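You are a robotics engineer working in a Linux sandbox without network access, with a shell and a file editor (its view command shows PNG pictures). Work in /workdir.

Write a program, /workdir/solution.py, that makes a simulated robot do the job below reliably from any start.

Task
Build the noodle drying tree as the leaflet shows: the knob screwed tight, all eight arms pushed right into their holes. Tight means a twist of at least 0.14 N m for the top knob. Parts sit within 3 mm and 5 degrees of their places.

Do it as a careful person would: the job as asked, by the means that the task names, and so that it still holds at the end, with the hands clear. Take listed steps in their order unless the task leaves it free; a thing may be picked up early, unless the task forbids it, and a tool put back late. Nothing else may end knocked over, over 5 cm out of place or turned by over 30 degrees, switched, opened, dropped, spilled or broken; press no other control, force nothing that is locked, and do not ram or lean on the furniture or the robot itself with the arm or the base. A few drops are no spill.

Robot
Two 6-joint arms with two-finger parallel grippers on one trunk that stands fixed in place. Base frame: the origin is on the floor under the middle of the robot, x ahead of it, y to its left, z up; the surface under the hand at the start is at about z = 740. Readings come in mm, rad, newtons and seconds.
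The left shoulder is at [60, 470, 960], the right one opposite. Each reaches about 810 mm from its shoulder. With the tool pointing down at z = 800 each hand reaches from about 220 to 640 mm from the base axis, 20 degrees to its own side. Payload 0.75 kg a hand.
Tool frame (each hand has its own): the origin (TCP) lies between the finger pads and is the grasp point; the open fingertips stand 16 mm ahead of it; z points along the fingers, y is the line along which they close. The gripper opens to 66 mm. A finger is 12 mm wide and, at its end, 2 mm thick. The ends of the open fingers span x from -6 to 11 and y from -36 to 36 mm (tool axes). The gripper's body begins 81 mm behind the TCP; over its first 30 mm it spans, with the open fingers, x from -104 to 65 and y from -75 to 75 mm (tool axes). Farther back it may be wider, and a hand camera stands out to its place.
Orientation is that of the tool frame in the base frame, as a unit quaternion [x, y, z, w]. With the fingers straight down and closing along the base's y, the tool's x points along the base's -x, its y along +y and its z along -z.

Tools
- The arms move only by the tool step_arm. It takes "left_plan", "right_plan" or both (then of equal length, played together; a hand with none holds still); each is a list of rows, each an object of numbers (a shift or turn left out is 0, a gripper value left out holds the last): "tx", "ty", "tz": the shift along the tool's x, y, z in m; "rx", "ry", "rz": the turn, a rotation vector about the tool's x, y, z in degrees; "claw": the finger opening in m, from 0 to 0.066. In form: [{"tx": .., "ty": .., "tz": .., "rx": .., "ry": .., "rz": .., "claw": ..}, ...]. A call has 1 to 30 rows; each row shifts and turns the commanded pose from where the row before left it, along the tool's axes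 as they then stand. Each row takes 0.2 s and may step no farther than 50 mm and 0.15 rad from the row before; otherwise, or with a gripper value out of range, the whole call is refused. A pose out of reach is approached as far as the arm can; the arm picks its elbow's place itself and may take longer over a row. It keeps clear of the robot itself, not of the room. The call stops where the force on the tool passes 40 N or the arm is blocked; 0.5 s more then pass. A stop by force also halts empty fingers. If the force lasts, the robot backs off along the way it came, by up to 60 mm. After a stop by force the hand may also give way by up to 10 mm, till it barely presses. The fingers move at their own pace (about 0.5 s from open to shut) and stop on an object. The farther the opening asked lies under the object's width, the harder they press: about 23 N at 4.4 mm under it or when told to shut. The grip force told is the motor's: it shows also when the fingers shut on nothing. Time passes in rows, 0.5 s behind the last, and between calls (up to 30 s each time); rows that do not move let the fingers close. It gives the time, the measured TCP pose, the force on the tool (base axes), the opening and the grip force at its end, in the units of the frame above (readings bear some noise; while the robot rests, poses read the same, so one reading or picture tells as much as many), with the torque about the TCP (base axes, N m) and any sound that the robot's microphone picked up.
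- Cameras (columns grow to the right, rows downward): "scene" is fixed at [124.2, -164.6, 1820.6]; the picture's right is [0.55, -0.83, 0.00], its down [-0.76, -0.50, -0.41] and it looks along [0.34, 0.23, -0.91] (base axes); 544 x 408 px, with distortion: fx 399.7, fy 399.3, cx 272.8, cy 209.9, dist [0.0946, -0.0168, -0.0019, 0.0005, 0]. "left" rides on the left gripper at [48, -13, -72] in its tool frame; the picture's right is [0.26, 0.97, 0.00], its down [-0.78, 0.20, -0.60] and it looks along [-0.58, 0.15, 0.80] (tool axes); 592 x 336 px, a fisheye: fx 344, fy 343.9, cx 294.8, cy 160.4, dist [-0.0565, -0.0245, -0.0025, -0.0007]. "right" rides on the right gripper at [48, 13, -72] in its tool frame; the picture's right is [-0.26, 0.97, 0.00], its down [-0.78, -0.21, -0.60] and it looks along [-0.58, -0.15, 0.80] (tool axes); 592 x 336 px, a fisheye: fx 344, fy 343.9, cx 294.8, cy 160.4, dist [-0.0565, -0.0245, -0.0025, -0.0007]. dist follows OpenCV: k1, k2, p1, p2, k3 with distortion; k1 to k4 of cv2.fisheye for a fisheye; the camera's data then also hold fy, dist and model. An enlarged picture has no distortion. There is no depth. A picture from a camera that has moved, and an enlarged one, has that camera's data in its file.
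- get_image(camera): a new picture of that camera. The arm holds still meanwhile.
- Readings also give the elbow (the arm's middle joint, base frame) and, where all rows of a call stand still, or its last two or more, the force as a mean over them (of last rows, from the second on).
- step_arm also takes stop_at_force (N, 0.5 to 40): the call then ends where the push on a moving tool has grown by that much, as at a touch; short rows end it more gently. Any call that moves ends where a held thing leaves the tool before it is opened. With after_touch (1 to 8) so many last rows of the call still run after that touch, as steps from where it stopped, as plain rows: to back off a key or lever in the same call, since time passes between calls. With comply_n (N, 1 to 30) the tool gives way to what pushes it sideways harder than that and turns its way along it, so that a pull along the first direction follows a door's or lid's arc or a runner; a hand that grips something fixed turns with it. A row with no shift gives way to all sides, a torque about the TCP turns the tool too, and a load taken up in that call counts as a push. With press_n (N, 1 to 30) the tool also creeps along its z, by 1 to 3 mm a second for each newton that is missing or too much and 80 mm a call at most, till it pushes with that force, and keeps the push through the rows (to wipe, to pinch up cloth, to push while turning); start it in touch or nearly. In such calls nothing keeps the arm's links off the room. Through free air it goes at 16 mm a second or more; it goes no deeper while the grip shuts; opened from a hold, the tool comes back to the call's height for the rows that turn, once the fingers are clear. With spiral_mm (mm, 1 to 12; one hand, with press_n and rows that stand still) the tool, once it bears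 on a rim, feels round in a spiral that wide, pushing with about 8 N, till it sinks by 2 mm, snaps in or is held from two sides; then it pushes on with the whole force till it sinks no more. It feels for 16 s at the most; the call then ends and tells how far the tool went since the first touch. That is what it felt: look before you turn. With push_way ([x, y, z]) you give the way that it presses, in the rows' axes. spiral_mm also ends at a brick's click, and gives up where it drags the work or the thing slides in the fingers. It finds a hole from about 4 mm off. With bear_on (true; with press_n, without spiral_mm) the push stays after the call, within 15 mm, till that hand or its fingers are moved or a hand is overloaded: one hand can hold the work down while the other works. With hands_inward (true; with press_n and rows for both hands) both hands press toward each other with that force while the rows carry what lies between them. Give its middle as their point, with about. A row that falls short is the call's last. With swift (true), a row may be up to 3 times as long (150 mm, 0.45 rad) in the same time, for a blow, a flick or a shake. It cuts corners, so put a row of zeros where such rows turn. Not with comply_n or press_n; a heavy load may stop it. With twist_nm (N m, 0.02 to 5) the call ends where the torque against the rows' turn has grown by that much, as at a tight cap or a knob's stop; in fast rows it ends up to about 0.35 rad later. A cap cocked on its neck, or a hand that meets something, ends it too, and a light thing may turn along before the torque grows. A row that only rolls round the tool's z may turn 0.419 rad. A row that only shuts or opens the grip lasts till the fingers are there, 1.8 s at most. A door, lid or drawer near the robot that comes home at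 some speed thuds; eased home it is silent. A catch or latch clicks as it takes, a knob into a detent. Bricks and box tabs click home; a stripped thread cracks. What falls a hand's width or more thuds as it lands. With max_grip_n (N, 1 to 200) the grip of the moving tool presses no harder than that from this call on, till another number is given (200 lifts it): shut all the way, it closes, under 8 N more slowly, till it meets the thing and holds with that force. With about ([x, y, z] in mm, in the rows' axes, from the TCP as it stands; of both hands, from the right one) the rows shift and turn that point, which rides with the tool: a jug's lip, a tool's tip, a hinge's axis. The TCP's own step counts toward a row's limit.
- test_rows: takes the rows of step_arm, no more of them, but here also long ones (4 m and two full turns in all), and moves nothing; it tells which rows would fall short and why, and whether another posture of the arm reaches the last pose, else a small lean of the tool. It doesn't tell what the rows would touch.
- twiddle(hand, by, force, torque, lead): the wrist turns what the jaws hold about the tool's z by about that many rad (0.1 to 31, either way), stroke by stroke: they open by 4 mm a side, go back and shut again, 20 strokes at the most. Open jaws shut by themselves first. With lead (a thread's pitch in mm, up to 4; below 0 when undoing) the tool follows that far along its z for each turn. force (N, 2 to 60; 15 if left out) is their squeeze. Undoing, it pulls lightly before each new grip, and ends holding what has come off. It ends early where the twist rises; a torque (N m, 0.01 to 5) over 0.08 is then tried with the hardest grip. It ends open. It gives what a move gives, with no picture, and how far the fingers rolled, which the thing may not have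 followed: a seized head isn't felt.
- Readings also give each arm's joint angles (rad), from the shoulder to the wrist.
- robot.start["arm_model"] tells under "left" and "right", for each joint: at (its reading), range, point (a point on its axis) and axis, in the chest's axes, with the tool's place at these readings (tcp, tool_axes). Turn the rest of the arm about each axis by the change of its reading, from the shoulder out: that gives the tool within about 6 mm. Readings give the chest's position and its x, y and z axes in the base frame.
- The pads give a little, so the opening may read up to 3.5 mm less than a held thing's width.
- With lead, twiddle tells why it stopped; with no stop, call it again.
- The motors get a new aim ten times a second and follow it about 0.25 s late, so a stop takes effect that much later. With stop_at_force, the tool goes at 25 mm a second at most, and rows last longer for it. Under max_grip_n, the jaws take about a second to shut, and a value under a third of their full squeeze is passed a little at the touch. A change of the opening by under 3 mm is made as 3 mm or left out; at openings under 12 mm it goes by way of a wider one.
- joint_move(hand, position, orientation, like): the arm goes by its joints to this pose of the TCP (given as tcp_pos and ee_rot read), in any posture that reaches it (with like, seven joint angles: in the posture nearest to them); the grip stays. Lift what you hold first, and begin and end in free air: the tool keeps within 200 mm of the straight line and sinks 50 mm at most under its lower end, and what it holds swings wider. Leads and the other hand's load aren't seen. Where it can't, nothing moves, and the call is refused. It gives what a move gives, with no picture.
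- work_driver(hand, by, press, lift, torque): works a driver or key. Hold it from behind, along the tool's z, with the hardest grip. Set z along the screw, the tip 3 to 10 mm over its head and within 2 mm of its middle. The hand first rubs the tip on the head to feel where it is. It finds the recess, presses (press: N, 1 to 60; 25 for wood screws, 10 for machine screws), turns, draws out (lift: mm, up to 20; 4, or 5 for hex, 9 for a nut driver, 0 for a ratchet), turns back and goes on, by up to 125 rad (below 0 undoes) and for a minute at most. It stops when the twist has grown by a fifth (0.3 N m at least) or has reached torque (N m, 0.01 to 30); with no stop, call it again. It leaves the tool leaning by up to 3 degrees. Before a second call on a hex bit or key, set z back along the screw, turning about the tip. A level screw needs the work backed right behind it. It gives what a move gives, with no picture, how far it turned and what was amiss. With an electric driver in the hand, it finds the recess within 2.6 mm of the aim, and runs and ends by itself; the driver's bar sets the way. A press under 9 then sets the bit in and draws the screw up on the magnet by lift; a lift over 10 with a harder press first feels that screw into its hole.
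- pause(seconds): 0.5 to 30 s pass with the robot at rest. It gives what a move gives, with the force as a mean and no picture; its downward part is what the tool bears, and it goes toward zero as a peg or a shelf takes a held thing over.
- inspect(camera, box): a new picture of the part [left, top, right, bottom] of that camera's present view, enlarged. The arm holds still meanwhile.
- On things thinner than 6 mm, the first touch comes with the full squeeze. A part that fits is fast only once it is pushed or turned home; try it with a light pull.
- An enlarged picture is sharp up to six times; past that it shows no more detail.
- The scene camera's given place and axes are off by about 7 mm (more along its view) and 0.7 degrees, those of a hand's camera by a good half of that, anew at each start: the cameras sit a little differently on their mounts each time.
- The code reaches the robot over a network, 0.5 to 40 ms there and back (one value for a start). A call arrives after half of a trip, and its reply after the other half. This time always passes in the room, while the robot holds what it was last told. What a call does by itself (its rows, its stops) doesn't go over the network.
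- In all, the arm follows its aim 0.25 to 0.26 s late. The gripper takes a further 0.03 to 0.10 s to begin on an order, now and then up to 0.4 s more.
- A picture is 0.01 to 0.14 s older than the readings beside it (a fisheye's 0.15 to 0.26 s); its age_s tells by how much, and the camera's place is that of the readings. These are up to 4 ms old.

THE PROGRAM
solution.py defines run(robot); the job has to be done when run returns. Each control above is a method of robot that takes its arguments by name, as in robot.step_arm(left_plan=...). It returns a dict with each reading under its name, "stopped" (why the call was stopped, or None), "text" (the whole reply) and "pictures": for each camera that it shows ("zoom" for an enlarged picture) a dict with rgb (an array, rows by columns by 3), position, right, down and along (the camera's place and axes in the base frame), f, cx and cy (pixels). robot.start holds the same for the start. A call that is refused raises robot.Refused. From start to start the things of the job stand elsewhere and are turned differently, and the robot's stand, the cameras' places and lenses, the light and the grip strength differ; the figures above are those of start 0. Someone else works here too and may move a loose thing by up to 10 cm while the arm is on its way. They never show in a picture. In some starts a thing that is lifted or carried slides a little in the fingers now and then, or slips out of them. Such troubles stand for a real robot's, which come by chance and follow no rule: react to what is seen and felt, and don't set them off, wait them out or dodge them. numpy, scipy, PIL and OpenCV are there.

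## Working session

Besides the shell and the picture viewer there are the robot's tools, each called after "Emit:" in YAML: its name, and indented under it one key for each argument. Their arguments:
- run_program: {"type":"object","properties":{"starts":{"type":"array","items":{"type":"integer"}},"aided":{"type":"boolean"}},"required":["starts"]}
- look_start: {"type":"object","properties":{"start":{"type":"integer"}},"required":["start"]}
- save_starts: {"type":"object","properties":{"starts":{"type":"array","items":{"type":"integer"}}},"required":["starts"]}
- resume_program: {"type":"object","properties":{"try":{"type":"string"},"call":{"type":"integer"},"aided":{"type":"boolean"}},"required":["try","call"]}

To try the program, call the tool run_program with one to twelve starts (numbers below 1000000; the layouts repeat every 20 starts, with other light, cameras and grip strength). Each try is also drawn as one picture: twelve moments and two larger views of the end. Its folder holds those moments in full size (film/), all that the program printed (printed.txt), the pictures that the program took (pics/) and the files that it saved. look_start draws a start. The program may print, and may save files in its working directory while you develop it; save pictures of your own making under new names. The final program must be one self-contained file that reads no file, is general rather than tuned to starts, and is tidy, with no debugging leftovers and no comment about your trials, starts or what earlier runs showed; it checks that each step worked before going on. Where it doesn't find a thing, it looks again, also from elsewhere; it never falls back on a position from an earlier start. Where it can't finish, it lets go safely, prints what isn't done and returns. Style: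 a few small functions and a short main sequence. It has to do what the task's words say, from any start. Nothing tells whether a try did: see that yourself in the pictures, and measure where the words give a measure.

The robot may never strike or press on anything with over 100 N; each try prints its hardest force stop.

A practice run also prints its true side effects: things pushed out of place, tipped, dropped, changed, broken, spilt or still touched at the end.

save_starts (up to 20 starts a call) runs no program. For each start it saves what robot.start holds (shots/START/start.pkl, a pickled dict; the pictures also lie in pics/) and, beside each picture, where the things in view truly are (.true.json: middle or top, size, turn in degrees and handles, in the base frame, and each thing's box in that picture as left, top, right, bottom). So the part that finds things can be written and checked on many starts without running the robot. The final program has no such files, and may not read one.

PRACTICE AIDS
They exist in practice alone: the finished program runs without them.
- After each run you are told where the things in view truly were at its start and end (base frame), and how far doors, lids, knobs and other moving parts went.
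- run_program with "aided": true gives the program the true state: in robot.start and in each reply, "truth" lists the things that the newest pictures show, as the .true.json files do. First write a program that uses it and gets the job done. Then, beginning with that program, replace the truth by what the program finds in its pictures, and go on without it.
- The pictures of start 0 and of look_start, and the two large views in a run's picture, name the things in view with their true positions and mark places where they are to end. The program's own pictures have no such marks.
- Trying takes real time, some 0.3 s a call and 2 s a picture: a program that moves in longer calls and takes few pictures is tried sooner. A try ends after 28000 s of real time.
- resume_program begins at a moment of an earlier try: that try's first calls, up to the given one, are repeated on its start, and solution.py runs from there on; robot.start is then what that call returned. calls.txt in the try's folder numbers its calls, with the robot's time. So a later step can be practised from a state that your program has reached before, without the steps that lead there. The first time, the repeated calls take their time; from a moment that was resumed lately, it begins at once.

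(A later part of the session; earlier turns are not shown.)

```bash
cd /workdir; cat dev/t2.py; echo -----; cat /tmp/x.py; cat dev/lib.py | head -60; cat dev/lg.sh; cat dev/sub.py; cat dev/d1.py
```

```text
def frame_line(shop):
    T = shop.robot._r.get_image(camera='scene').get('truth', []); g = {t['name']: t for t in T}
    hub = g.get('red hub'); out = []
    if not hub: return 'no hub'
    for t in T:
        if t['name'] == 'dowel arm' and t['centre'][2] > 915:
            d = np.array(t['centre']) - hub['centre']
            out.append((round(bearing(d) / DEG), f"{round(bearing(d) / DEG):4d} h{norm(d[:2]) - 82:4.1f} z{t['centre'][2]:.0f} {t['foot_top_z'][0]:.0f}/{t['foot_top_z'][1]:.0f} t{t['tilt']}"))
    return ' | '.join(o for _, o in sorted(out)) + f" || hub {hub['centre']} {hub['foot_top_z'][0]:.0f}/{hub['foot_top_z'][1]:.0f} y{hub['yaw']:.0f} t{hub['tilt']}"
def burst(shop, n, dt, tag=''):
    for k in range(n):
        print(f'  {tag:8s}', frame_line(shop)); time.sleep(dt)
-----
def seat_part(shop, arm, part, seat):
    carry(shop, arm, part, seat)
    seat.take_spin_of(part)
    view = sight(shop, arm, part, seat)
    other = view.arm
    other.set_gap(0)
    T, q = press_pose(shop, other, shop['knob'].at + 14.5 * UP, 0)
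    shop.travel(other, q); other.settle(lifted(T, 20), 2); other.glide(lifted(T, 4), 3); other.settle(lifted(T, 2), 2)
    burst(shop, 1, 0.03, 'over')
    r = other.call('step_arm', **{f'{other.side}_plan': [{}] * 8}, press_n=5, push_way=(-other.T[2, :3]).tolist(), bear_on=True)
    print(r['text'][:300].replace('\n', ' / '))
    P = other.T
    print('press', gs(gap_to(T, other.T)), other.reading('ft_force'))
    burst(shop, 1, 0.03, 'pressed')
    def note(tag):
        print(f'  h {seat.height(part):.1f} off {(inv(seat.T) @ part.T)[:2, 3]} presser {gap_to(P, other.T)[:3]} F {other.reading("ft_force")}')
        burst(shop, 1, 0.03, tag)
    enter(arm, part, seat); note('entered')
    arm.glide(seat.tool(part, 6), 1.5); note('half')
    arm.glide(seat.tool(part, -1), 1.5); note('pushed')
    S = seat.tool(part, -0.5)
    def cycle(d):
        if arm.gap > 12: arm.settle(S, 2); arm.set_gap(0); note('grip')
        arm.settle(pose(d) @ S, 1); arm.settle(pose(-0.5 * np.array(d)) @ S, 1); note('wiggle')
        arm.relax()
        arm.play([{'claw': 0.025}])
        burst(shop, 2, 0.04, 'open')
        arm.call('pause', seconds=1.5); note('later')
    for d in ([0, 0, 1.], [0, 0, -1.], [0.8, -0.8, 0], [0, 0, 1.2]): cycle(d)
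    other.forget_aim()
    other.glide(lifted(other.T, 5), 0.5)
    burst(shop, 2, 0.03, 'lifted')
    other.glide(lifted(other.T, 20), 3)
    note('off')
    for d in ([0, 0, 1.], [0, 0, -1.]): cycle(d)
    part.ride_on(seat.anchor)
    raise Hopeless('enough')
clear_hands = lambda shop: None
import glob,sys,pickle,json,os
for _f in sorted(glob.glob('/workdir/src/*.py')): exec(compile(open(_f).read(),_f,'exec'))
sys.path.insert(0,'/workdir/dev')
from mont import mont
np.set_printoptions(precision=2,suppress=True,linewidth=170)
def shot(n): return pickle.load(open(f'/workdir/shots/{n}/start.pkl','rb'))
def rect(v,x=(150,1000),y=(-700,750),z=740,res=3):
    X,Y=np.meshgrid(np.arange(x[1],x[0],-res),np.arange(y[1],y[0],-res),indexing='ij')
    p=v.pixels_of(np.stack([X,Y,0*X+z],-1)).astype(np.float32)
    im=cv2.remap(v.picture['rgb'][:,:,::-1].copy(),p,None,cv2.INTER_CUBIC)
    for a in range(200,x[1],100):
        for b in range(-700,y[1],100): cv2.circle(im,(int((y[1]-b)/res),int((x[1]-a)/res)),2 if (b==0 or a==500) else 1,(255,0,0),-1)
    return im
exec(compile(open('/workdir/dev/hooks.py').read(),'hooks','exec'))
#!/bin/bash
# dev/lg.sh RUN [FROM_CHECKPOINT]: the log without the routine lines
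cd /workdir
if [ -z "$2" ]; then cat runs/$1/log.txt; else sed -n "/CHECKPOINT $2 /,\$p" runs/$1/log.txt; fi | grep -v "fit locate\|locate dowel \[\|^     gap\|fit take\|\] base \[\|fit height\|fit regrip\|fit see_\|fit is_seated" | cut -c1-${W:-200}
def sub(f, a, b):
    import glob
    f=glob.glob(f'/workdir/src/{f}*')[0] if '/' not in f else f
    s=open(f).read(); assert s.count(a)==1,(f,a,s.count(a)); open(f,'w').write(s.replace(a,b))
exec(open('/workdir/dev/dry.py').read().split("if __name__")[0])
def why(shop, arm, part, seat, grips, top=12):
    rows=[]; room=Room(shop,arm,[part],part.carrier is not shop.partner(arm)); later=Room(shop,arm,[part],True); n=0
    for lean,height,depth in itertools.product(*grips):
        for azimuth in range(0,360,90 if part.kind=='post' else 15):
            grip = pose([0, 0, height], pointing(azimuth * DEG, lean * DEG)) @ pose([-4.5 * (lean != 0), 0, -depth])
            for f,side in enumerate((np.eye(4), FLIP)[:1 if part.kind in ('post', 'knob') or seat.engages(part) else 2]):
                T=part.T@side@grip
                if T[2,2]>-0.15: continue
                q=arm.solve(T); n+=1
                if q is None: continue
                op=min(WIDTHS[part.kind]+9,66); c=room.clearance(q,op)
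                path=arm.straight(q,backed(T,55),14); pc=min(room.clearance(p,op) for p in path) if path else -99
                rows.append((min(c,pc),lean,height,depth,azimuth,f,c,pc,grip))
    print(arm.side,part.kind,part.at,'options',n,'reachable',len(rows))
    for r in sorted(rows,key=lambda r:-r[0])[:top]:
        P=seat.postures(arm,r[-1]); cl=[]
        for _,seat.spin,q in P[:4]:
            path=arm.straight(q,seat.above(0)@r[-1],25); cl.append(round(float(min(later.clearance(p,WIDTHS[part.kind]+6) for p in [q]+path)),1) if path else None)
        print('   lean %d h %.0f d %.0f az %d flip %d clear %.1f path %.1f'%r[1:-1],'seatings',len(P),cl)
def state(n):
    shop=load(f'/tmp/dry{n}.pkl'); SHOP[:]=[shop]; return shop
def blockers(shop,arm,q,gap,without=()):
    out=[]
    for nm,(shape,T) in zip(('f+','f-','palm','forearm'),arm.body(q,gap)):
        for t in shop.things:
            if t in without: continue
            d=shape.distance(apply(inv(T)@t.T,t.shape.skin))
            if d<5: out.append((nm,t.kind,round(float(d),1)))
        for k,(s,N) in enumerate(shop.keep_out):
            d=min(shape.distance(apply(inv(T)@N,s.skin)),s.distance(apply(inv(N)@T,shape.corners)))
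            if d<5: out.append((nm,f'keep{k}',round(float(d),1)))
    return out
def top(shop,extra=(),name='/tmp/a.png'):
    im=np.full((800,1300,3),255,np.uint8)
    def px(p): return np.int32(np.c_[650-p[:,1],850-p[:,0]])
    for s,T,c in [(t.shape,t.T,(0,0,200) if t.kind in KIT else (120,120,120)) for t in shop.things]+[(s,T,(200,150,0)) for s,T in shop.keep_out]+[(s,T,(0,150,0)) for s,T in extra]:
        for so in s.solids: cv2.polylines(im,[cv2.convexHull(px(apply(T,so.corners)))],True,c,1,cv2.LINE_AA)
    cv2.line(im,(0,int(850-shop.table_edge)),(1300,int(850-shop.table_edge)),(0,0,0))
    for a in shop.left,shop.right: cv2.circle(im,tuple(px(a.shoulder[None])[0]),6,(0,0,0),-1)
    cv2.imwrite(name,im); return im
```

```bash
cd /workdir; cut -c1-230 runs/056_start28/log.txt; tail -40 runs/056_start28/moves.txt | cut -c1-200
```

```text
       fit locate dowel 0.87 d [-0.5  -0.07  0.04] [-0.   -0.03  0.38]
[1339 t2419 c1] locate dowel [ 514.73 -476.77  761.29] z[ 0.99 -0.11  0.  ] yaw 83.9  | TRUE dowel [506.0, -475.0, 762.0] y-6.0 t0 [758.0, 767.0]
[1339 t2419 c2] take dowel right lean 75 h 17 open 25 at [ 514.73 -476.77  761.29]
       fit take dowel 0.74 d [ 2.54 -0.66  0.37] [-0.01 -0.11  0.05]
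     gap 7.8 miss [-0.59  0.   -0.19] [ 0.06  0.04 -0.02]
       fit sight base 0.75 d [0.19 0.77 0.35] [-0.   -0.   -0.08] | dowel 0.85 d [-2.04 -1.02  0.15] [-0.76  0.83  0.09]
press lean 30 -20
  over     -137 h37.6 z950 945/956 t1 |  -48 h 0.1 z945 935/954 t19 |   43 h 0.1 z945 936/954 t108 |  133 h 0.8 z945 935/955 t36 || hub [369.0, -76.0, 948.0] 936/960 y88 t0
time_s: 2482.8 / left_tcp_pos: [375.2, -74.5, 1011.8] / left_ee_rot: [0.599, 0.764, -0.149, 0.188] / left_ft_force: [6.5, -11.0, 7.9] / left_mean force: [7.04, -9.9, 7.08] / left_still pressing with: 5 / left_moment: [0.0, 0.07, 0
press [ 0.78 -0.52  1.09] [-0.62 -0.66  0.49] [  6.5 -11.    7.9]
  pressed  -137 h37.6 z950 945/956 t1 |  -48 h 1.5 z945 935/954 t19 |   43 h-0.6 z945 936/954 t108 |  133 h 0.1 z945 936/955 t36 || hub [369.0, -76.0, 948.0] 936/960 y88 t0
  h 16.3 off [-0.93  0.35] presser [-0.12 -0.04 -0.12] F [  8.4 -12.6  11.2]
  entered  -137 h15.7 z949 944/953 t0 |  -48 h 1.5 z944 935/954 t18 |   43 h-0.6 z945 935/954 t108 |  133 h-0.6 z945 936/955 t36 || hub [369.0, -76.0, 948.0] 936/960 y88 t0
  h 6.6 off [-0.3   0.17] presser [-0.22  0.06 -0.12] F [ 10.5 -15.4  14.4]
  half     -137 h 6.5 z948 943/953 t0 |  -48 h 0.9 z945 935/954 t18 |   42 h-0.5 z945 936/954 t108 |  132 h 0.1 z945 936/955 t36 || hub [369.0, -76.0, 948.0] 936/960 y87 t0
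  h -0.7 off [-0.54  0.73] presser [ 0.09  0.26 -0.12] F [ 6.8 -9.4  9.7]
  pushed   -137 h-0.6 z948 943/953 t1 |  -47 h 0.8 z944 935/954 t18 |   44 h-0.7 z945 935/954 t108 |  133 h 0.1 z945 935/954 t36 || hub [370.0, -76.0, 948.0] 936/960 y88 t0
  h -0.6 off [ 1.31 -0.1 ] presser [ 0.42  0.2  -0.2 ] F [  7.8 -11.1  10.9]
  wiggle   -138 h-0.5 z947 941/952 t1 |  -49 h 1.6 z944 935/954 t19 |   43 h-0.6 z945 936/954 t108 |  132 h 0.9 z945 935/954 t36 || hub [370.0, -76.0, 948.0] 936/960 y87 t0
  open     -138 h-0.5 z945 937/953 t3 |  -48 h 0.9 z944 934/954 t19 |   43 h-0.6 z945 936/954 t108 |  132 h 1.5 z945 935/955 t36 || hub [370.0, -77.0, 948.0] 936/960 y87 t0
  open     -138 h-0.5 z945 937/953 t3 |  -48 h 0.9 z944 934/954 t19 |   43 h-0.6 z945 936/954 t108 |  132 h 1.5 z945 935/955 t36 || hub [370.0, -77.0, 948.0] 936/960 y87 t0
  h -0.4 off [ 1.11 -0.53] presser [ 0.16 -0.08 -0.15] F [ 11.1 -16.6  13.6]
  later    -138 h-0.5 z945 937/953 t3 |  -48 h 1.5 z944 935/954 t19 |   42 h 0.1 z945 936/954 t108 |  132 h 0.9 z945 935/955 t36 || hub [369.0, -77.0, 948.0] 936/960 y87 t0
  h -0.5 off [-0.78  0.42] presser [-0.23  0.23 -0.14] F [ 1.4 -1.8  7.5]
  grip     -137 h-0.6 z945 937/953 t3 |  -47 h 1.5 z945 935/954 t19 |   43 h 0.1 z946 938/954 t107 |  134 h 0.8 z945 935/955 t37 || hub [369.0, -76.0, 948.0] 936/961 y87 t1
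  h -0.7 off [0.4  0.34] presser [-0.23  0.23 -0.24] F [ 10.5 -15.4  16.7]
  wiggle   -137 h-0.6 z944 935/952 t3 |  -47 h 1.5 z945 935/954 t20 |   43 h 0.1 z948 941/955 t107 |  134 h 0.8 z945 934/955 t38 || hub [369.0, -76.0, 948.0] 935/961 y87 t2
  open     -137 h-0.6 z945 937/953 t3 |  -46 h 2.2 z944 934/954 t18 |   44 h 0.8 z945 936/954 t108 |  134 h 0.8 z945 935/955 t36 || hub [369.0, -77.0, 948.0] 936/960 y87 t0
  open     -137 h-0.6 z945 937/953 t3 |  -46 h 2.2 z944 934/954 t18 |   44 h 0.0 z945 936/954 t108 |  134 h 0.8 z945 935/955 t36 || hub [369.0, -77.0, 948.0] 936/960 y87 t0
  h -0.8 off [0.42 0.76] presser [-0.2  -0.23 -0.21] F [ 11.8 -17.3  17.1]
  later    -137 h-0.6 z945 937/953 t3 |  -46 h 2.2 z944 934/954 t18 |   44 h 0.0 z945 936/954 t108 |  134 h 0.8 z945 935/955 t36 || hub [369.0, -77.0, 948.0] 936/960 y87 t0
  h -0.9 off [ 0.64 -0.39] presser [-0.2  -0.24 -0.11] F [ 3.1 -4.2  9.8]
  grip     -138 h-0.5 z945 938/953 t3 |  -48 h 1.5 z945 935/954 t19 |   42 h-0.5 z946 937/954 t107 |  132 h 1.5 z945 935/955 t36 || hub [369.0, -77.0, 948.0] 936/960 y87 t0
  h -1.2 off [0.59 0.07] presser [-0.3  -0.24 -0.11] F [ 5.9 -8.7 13.4]
  wiggle   -138 h-0.5 z945 938/953 t3 |  -47 h 0.8 z945 935/954 t19 |   42 h 0.1 z946 937/954 t107 |  133 h 2.2 z945 935/955 t37 || hub [369.0, -77.0, 948.0] 936/960 y87 t0
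  open     -138 h-0.5 z945 937/953 t3 |  -48 h 1.5 z944 935/954 t18 |   42 h 0.1 z945 936/954 t107 |  132 h 1.5 z945 935/955 t36 || hub [369.0, -77.0, 948.0] 936/960 y87 t0
  open     -138 h-0.5 z945 937/953 t3 |  -48 h 1.5 z944 935/954 t18 |   42 h 0.1 z945 936/954 t107 |  132 h 1.5 z945 935/955 t36 || hub [369.0, -77.0, 948.0] 936/960 y87 t0
  h -1.5 off [0.54 0.1 ] presser [-0.39 -0.33 -0.2 ] F [0.1 1.4 7.7]
  later    -138 h-1.3 z945 937/953 t3 |  -48 h 1.5 z944 935/954 t18 |   42 h 0.1 z945 936/954 t107 |  132 h 1.5 z945 935/955 t36 || hub [369.0, -77.0, 948.0] 936/960 y87 t0
  h -0.9 off [ 0.6  -0.21] presser [-0.49 -0.13 -0.1 ] F [ 3.9 -6.8 11.8]
  grip     -138 h-0.5 z945 937/953 t3 |  -49 h 1.0 z945 935/954 t19 |   42 h 0.1 z946 937/954 t108 |  132 h 2.3 z945 935/955 t37 || hub [369.0, -77.0, 948.0] 936/961 y87 t1
  h -0.2 off [1.2  0.71] presser [-0.67 -0.12 -0.18] F [ 10.6 -13.8  15.6]
  wiggle   -137 h-0.6 z945 937/953 t3 |  -48 h 2.3 z944 935/954 t19 |   42 h 0.1 z946 938/954 t107 |  132 h 1.5 z945 935/955 t38 || hub [368.0, -77.0, 948.0] 936/961 y88 t1
  open     -138 h 0.1 z945 937/953 t3 |  -48 h 0.9 z944 935/954 t18 |   43 h 0.1 z945 936/954 t107 |  133 h 2.2 z945 935/955 t36 || hub [369.0, -77.0, 948.0] 936/960 y88 t0
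  open     -138 h 0.1 z945 937/953 t3 |  -48 h 0.9 z944 935/954 t18 |   43 h 0.1 z945 936/954 t107 |  133 h 2.2 z945 935/955 t36 || hub [369.0, -77.0, 948.0] 936/960 y88 t0
  h -0.3 off [1.44 0.27] presser [-0.67 -0.02 -0.18] F [  7.7 -13.2  15. ]
  later    -138 h 0.1 z945 937/953 t3 |  -48 h 0.9 z944 935/954 t18 |   43 h 0.1 z945 936/954 t108 |  133 h 2.2 z945 934/955 t36 || hub [369.0, -77.0, 948.0] 936/960 y88 t0
  lifted   -137 h-0.6 z945 937/953 t3 |  -48 h 2.3 z944 935/954 t18 |   42 h 0.1 z945 936/954 t108 |  132 h 1.5 z945 935/955 t36 || hub [368.0, -77.0, 948.0] 936/960 y88 t0
  lifted   -137 h-0.6 z945 937/953 t3 |  -48 h 2.3 z944 935/954 t18 |   42 h 0.1 z945 936/954 t108 |  132 h 1.5 z945 935/955 t36 || hub [368.0, -77.0, 948.0] 936/960 y88 t0
  h -0.0 off [1.72 0.61] presser [-0.61  0.7   0.28] F [-13.4  20.5  -6.6]
  off      -137 h-0.6 z945 937/953 t3 |  -48 h 1.5 z945 936/954 t18 |   43 h 0.8 z945 935/954 t108 |  132 h 1.5 z944 934/955 t36 || hub [368.0, -76.0, 948.0] 936/960 y88 t0
  h -0.9 off [-0.07 -0.16] presser [-0.62  0.4   0.28] F [-10.1  15.6  -4.6]
  grip     -137 h-0.6 z945 938/953 t2 |  -46 h 2.2 z945 935/954 t18 |   45 h 0.0 z945 936/954 t108 |  134 h 1.5 z944 934/955 t37 || hub [368.0, -76.0, 948.0] 936/960 y88 t0
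  h -1.1 off [-0.09  0.28] presser [-0.72  0.2   0.28] F [-7.5 12.1 -2.4]
  wiggle   -137 h-0.6 z945 938/953 t2 |  -46 h 2.2 z945 935/954 t19 |   45 h 0.7 z946 937/954 t108 |  134 h 1.5 z945 934/955 t37 || hub [368.0, -76.0, 948.0] 936/960 y88 t0
  open     -137 h-0.6 z945 937/953 t3 |  -46 h 2.2 z944 935/954 t18 |   45 h 0.7 z945 936/954 t108 |  134 h 1.5 z945 934/955 t37 || hub [368.0, -76.0, 948.0] 936/960 y88 t0
  open     -137 h-0.6 z945 937/953 t3 |  -46 h 2.2 z944 935/954 t18 |   45 h 0.7 z945 936/954 t108 |  134 h 1.5 z945 934/955 t37 || hub [368.0, -76.0, 948.0] 936/960 y88 t0
  h -1.4 off [0.34 0.43] presser [-0.82  0.1  -0.02] F [-7.3  9.3 -0.8]
  later    -137 h-0.6 z945 937/953 t3 |  -46 h 2.2 z944 935/954 t18 |   45 h 0.7 z945 936/954 t108 |  134 h 1.5 z945 934/955 t36 || hub [368.0, -76.0, 948.0] 936/960 y88 t0
  h -0.6 off [ 0.56 -0.46] presser [-0.82  0.   -0.13] F [-5.   7.4 -0.1]
  grip     -137 h-0.6 z945 937/953 t3 |  -47 h 2.9 z944 935/954 t19 |   42 h 0.1 z946 937/954 t108 |  134 h 1.5 z945 934/955 t37 || hub [368.0, -76.0, 948.0] 936/960 y88 t0
  h -0.2 off [0.56 0.19] presser [-0.83 -0.1  -0.13] F [-4.4  7.5  1.7]
  wiggle   -137 h 0.1 z945 938/953 t2 |  -47 h 2.9 z944 934/954 t18 |   42 h 0.1 z945 936/954 t107 |  134 h 1.5 z945 934/955 t36 || hub [368.0, -76.0, 948.0] 936/960 y88 t0
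  open     -137 h 0.1 z945 937/953 t3 |  -47 h 2.9 z944 935/954 t18 |   42 h 0.1 z945 936/954 t108 |  134 h 1.5 z944 934/955 t36 || hub [368.0, -76.0, 948.0] 936/960 y88 t0
  open     -137 h 0.1 z945 937/953 t3 |  -47 h 2.9 z944 935/954 t18 |   42 h 0.1 z945 936/954 t108 |  134 h 1.5 z944 934/955 t36 || hub [368.0, -76.0, 948.0] 936/960 y88 t0
  h -0.0 off [0.16 0.33] presser [-0.83 -0.2  -0.13] F [-3.2  5.9  2. ]
  later    -137 h 0.1 z945 937/953 t3 |  -47 h 2.9 z944 935/954 t18 |   42 h 0.1 z945 936/954 t108 |  134 h 1.5 z944 934/955 t36 || hub [368.0, -76.0, 948.0] 936/960 y88 t0
Stopped: enough. Not done: arm, last check of the arms.
1360 l sight>watch>travel len 658.8 miss [-2.5  0.1  2.5] 0.1 dq [ 0.37 -0.26 -0.17 -0.11  0.62  0.35] F [-2.4 10.  -4.1] gap 65.9
1364 l sight>watch>travel len 128.5 miss [-0.9 -0.7  4.3] 0.3 dq [ 0.12  0.07 -0.93  0.02  0.61 -0.16] F [-8.5 15.  -8.8] gap 65.9
1369 l set_gap 0 -> 0.0 moved [ 0.2 -0.3 -0.4] F [ 2.2 -6.   3.4]
1371 l mount>seat_part>travel len 88.1 miss [ 0.2 -2.   1.2] 0.2 dq [ 0.1   0.91 -1.91 -0.1   0.74  0.21] F [-11.6  17.4  -7.2] gap 0.0
1372 l mount>seat_part>settle len 6.4 miss [-0.5  0.9  7.9] 0.4 dq [-0.03  0.19 -1.82  0.03  1.28  0.47] F [ 4.1 -7.6  5.9] gap 0.0
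1373 l mount>seat_part>settle len 8.0 miss [-0.1  0.5 -1.7] 0.1 dq [-0.04 -0.31  0.89  0.09 -0.44 -0.22] F [-7.1 10.4 -5.5] gap 0.0
1374 l mount>seat_part>glide len 14.4 miss [-0.1  1.1 -2. ] 0.5 dq [-0.04  0.03  0.21 -0.02  0.18  0.26] F [ 17.5 -26.1   7. ] gap 0.0
1375 l mount>seat_part>settle len 1.0 miss [ 0.2  0.8 -0. ] 0.2 dq [-0.04 -0.01 -0.04 -0.06  0.21  0.15] F [-8.1 13.8 -7.9] gap 0.0
1377 r enter>close_in>settle len 3.6 miss [0.8 0.1 1.1] 0.2 dq [ 0.21  0.02 -0.26 -0.29  0.22  0.35] F [3.7 4.9 3.9] gap 7.8
1378 r enter>close_in>settle len 1.3 miss [-0.1  1.1  0.3] 0.3 dq [-0.12 -0.04  0.05  0.05 -0.3  -0.2 ] F [ 1.9  1.7 -0.8] gap 7.8
1379 r seat_part>enter>glide len 12.9 miss [ 1.9 -1.8  1.3] 0.4 dq [ 0.3  -0.27  0.11  0.18 -0.06  0.51] F [-5.  -9.6 -3.2] gap 7.8
1380 r enter>close_in>settle len 3.2 miss [0.6 0.3 0.2] 0.2 dq [ 0.01  0.04 -0.08  0.1  -0.05 -0.22] F [4.6 4.2 2.9] gap 7.8
1381 r enter>close_in>settle len 7.9 miss [-0.9 -1.3  1.3] 0.2 dq [ 0.07 -0.43  0.27 -0.19  0.06  0.32] F [ -6.5 -10.1  -2.2] gap 7.8
1382 r mount>seat_part>glide len 10.4 miss [-0.4 -0.5  0.3] 0.3 dq [ 0.05 -0.16  0.14 -0.14 -0.02 -0.13] F [-6.5 -8.8 -1.7] gap 7.8
1383 r mount>seat_part>glide len 7.7 miss [ 0.2 -0.7  0.6] 0.3 dq [ 0.11  0.02 -0.2  -0.11  0.43 -0.03] F [ -7.8 -10.2  -3.2] gap 7.8
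1384 r seat_part>cycle>settle len 0.7 miss [-0.3 -0.3 -0.1] 0.3 dq [-0.04 -0.05  0.09  0.06 -0.   -0.42] F [ 0.3 -0.4  0.3] gap 7.8
1385 r seat_part>cycle>settle len 1.1 miss [-0.1  0.2 -0.8] 0.3 dq [-0.1   0.05  0.11  0.2  -0.19 -0.53] F [2.6 6.4 4.2] gap 7.8
1389 r seat_part>cycle>settle len 1.3 miss [ 0.1 -0.3  0.8] 0.4 dq [ 0.17 -0.   -0.19 -0.38  0.33  0.19] F [-0.3  1.  -1.1] gap 24.8
1390 r set_gap 0 -> 7.8 moved [ 0.2 -0.   0.1] F [-0.8  0.5  0.3]
1391 r seat_part>cycle>settle len 1.9 miss [ 0.4 -0.1  0.6] 0.2 dq [ 0.02  0.05 -0.2   0.07  0.25  0.13] F [2.4 3.6 3.5] gap 7.8
1395 r seat_part>cycle>settle len 0.9 miss [ 0.7 -0.5 -0.1] 0.4 dq [ 0.05  0.01  0.01  0.16 -0.   -0.38] F [3.9 3.4 0.5] gap 24.8
1396 r seat_part>cycle>settle len 0.8 miss [ 0.1  0.5 -0.3] 0.2 dq [-0.03  0.01  0.07  0.02 -0.23 -0.11] F [2.8 3.6 1.7] gap 24.8
1397 r set_gap 0 -> 7.8 moved [-0.1  0.   0.1] F [-0.2 -2.3  0.3]
1398 r seat_part>cycle>settle len 1.5 miss [0.2 0.1 0.2] 0.2 dq [-0.01 -0.03  0.01  0.07 -0.06  0.17] F [1.8 4.2 1.3] gap 7.8
1399 r seat_part>cycle>settle len 1.8 miss [ 0.9 -0.1 -0. ] 0.1 dq [ 0.13  0.03 -0.02 -0.06 -0.11  0.07] F [3.1 5.  2.4] gap 7.8
1403 r seat_part>cycle>settle len 0.8 miss [0.2 0.4 0.1] 0.1 dq [ 0.03  0.01 -0.01 -0.07 -0.12  0.08] F [ 0.9 -0.4 -1.3] gap 24.8
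1404 r set_gap 0 -> 7.8 moved [-0.2 -0.1 -0. ] F [1.9 0.4 0.4]
1405 r seat_part>cycle>settle len 1.9 miss [ 0.2 -0.3  0.7] 0.3 dq [-0.11  0.01 -0.18  0.38  0.34 -0.29] F [-4.2 -6.2 -6.1] gap 7.8
1406 r seat_part>cycle>settle len 2.5 miss [ 0.3 -0.7 -0.7] 0.1 dq [ 0.15 -0.08  0.25 -0.14 -0.28  0.23] F [4.3 7.6 4.8] gap 7.8
1410 l mount>seat_part>glide len 5.0 miss [-0.3 -0.5 -4.8] 0.2 dq [ 0.03  0.12  0.64  0.14 -0.54 -0.15] F [-2.3  4.   7.5] gap 0.0
1411 l mount>seat_part>glide len 20.0 miss [  0.4   1.2 -19.7] 2.2 dq [ 0.01  1.2   0.87 -0.37  0.16 -0.32] F [-13.4  20.5  -6.6] gap 0.0
1412 r seat_part>cycle>settle len 2.0 miss [ 0.3  0.9 -0.2] 0.3 dq [ 0.09  0.06 -0.02 -0.34 -0.26  0.39] F [-3.4 -5.7 -3.5] gap 24.8
1413 r seat_part>cycle>settle len 0.9 miss [0.3 0.5 0.3] 0.3 dq [-0.1  -0.   -0.03  0.24 -0.12 -0.07] F [ 1.7  1.3 -1.2] gap 24.8
1414 r set_gap 0 -> 7.8 moved [-0.1 -0.2 -0. ] F [-0.2 -3.2 -0.2]
1415 r seat_part>cycle>settle len 1.1 miss [-0.4 -0.4 -0.1] 0.1 dq [ 0.02 -0.11  0.16 -0.08 -0.09  0.09] F [-3.9 -4.1 -1.7] gap 7.8
1416 r seat_part>cycle>settle len 1.5 miss [0.6 0.2 0.4] 0.1 dq [ 0.06  0.02 -0.1  -0.02 -0.01 -0.04] F [4.  5.1 4.3] gap 7.8
1420 r seat_part>cycle>settle len 0.9 miss [-0.   0.4  0. ] 0.1 dq [-0.01  0.04 -0.06 -0.06  0.    0.08] F [3.2 2.8 1.8] gap 24.8
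1421 r set_gap 0 -> 7.8 moved [-0.3 -0.  -0. ] F [2.4 2.  0.9]
1422 r seat_part>cycle>settle len 0.6 miss [0.1 0.2 0.1] 0.1 dq [ 0.    0.   -0.02 -0.04 -0.04  0.08] F [-2.3 -1.3  0. ] gap 7.8
1423 r seat_part>cycle>settle len 1.2 miss [-0.1 -0.4 -1.1] 0.1 dq [ 0.1   0.    0.22 -0.2  -0.25  0.18] F [-1.  -2.6 -3.6] gap 7.8
```

```bash
cd /workdir; ls runs | tail -30
```

```text
039_start7
040_start12
040_start7
041_start7
042_start4
042_start7
043_start0
043_start1
043_start4
043_start7
044_start0
045_start0
046_start0
047_start0
048_start0
049_start0
050_start22
050_start23
050_start25
050_start26
050_start28
050_start29
050_start30
050_start31
051_start28
052_start28
053_start28
054_start28
055_start28
056_start28
```

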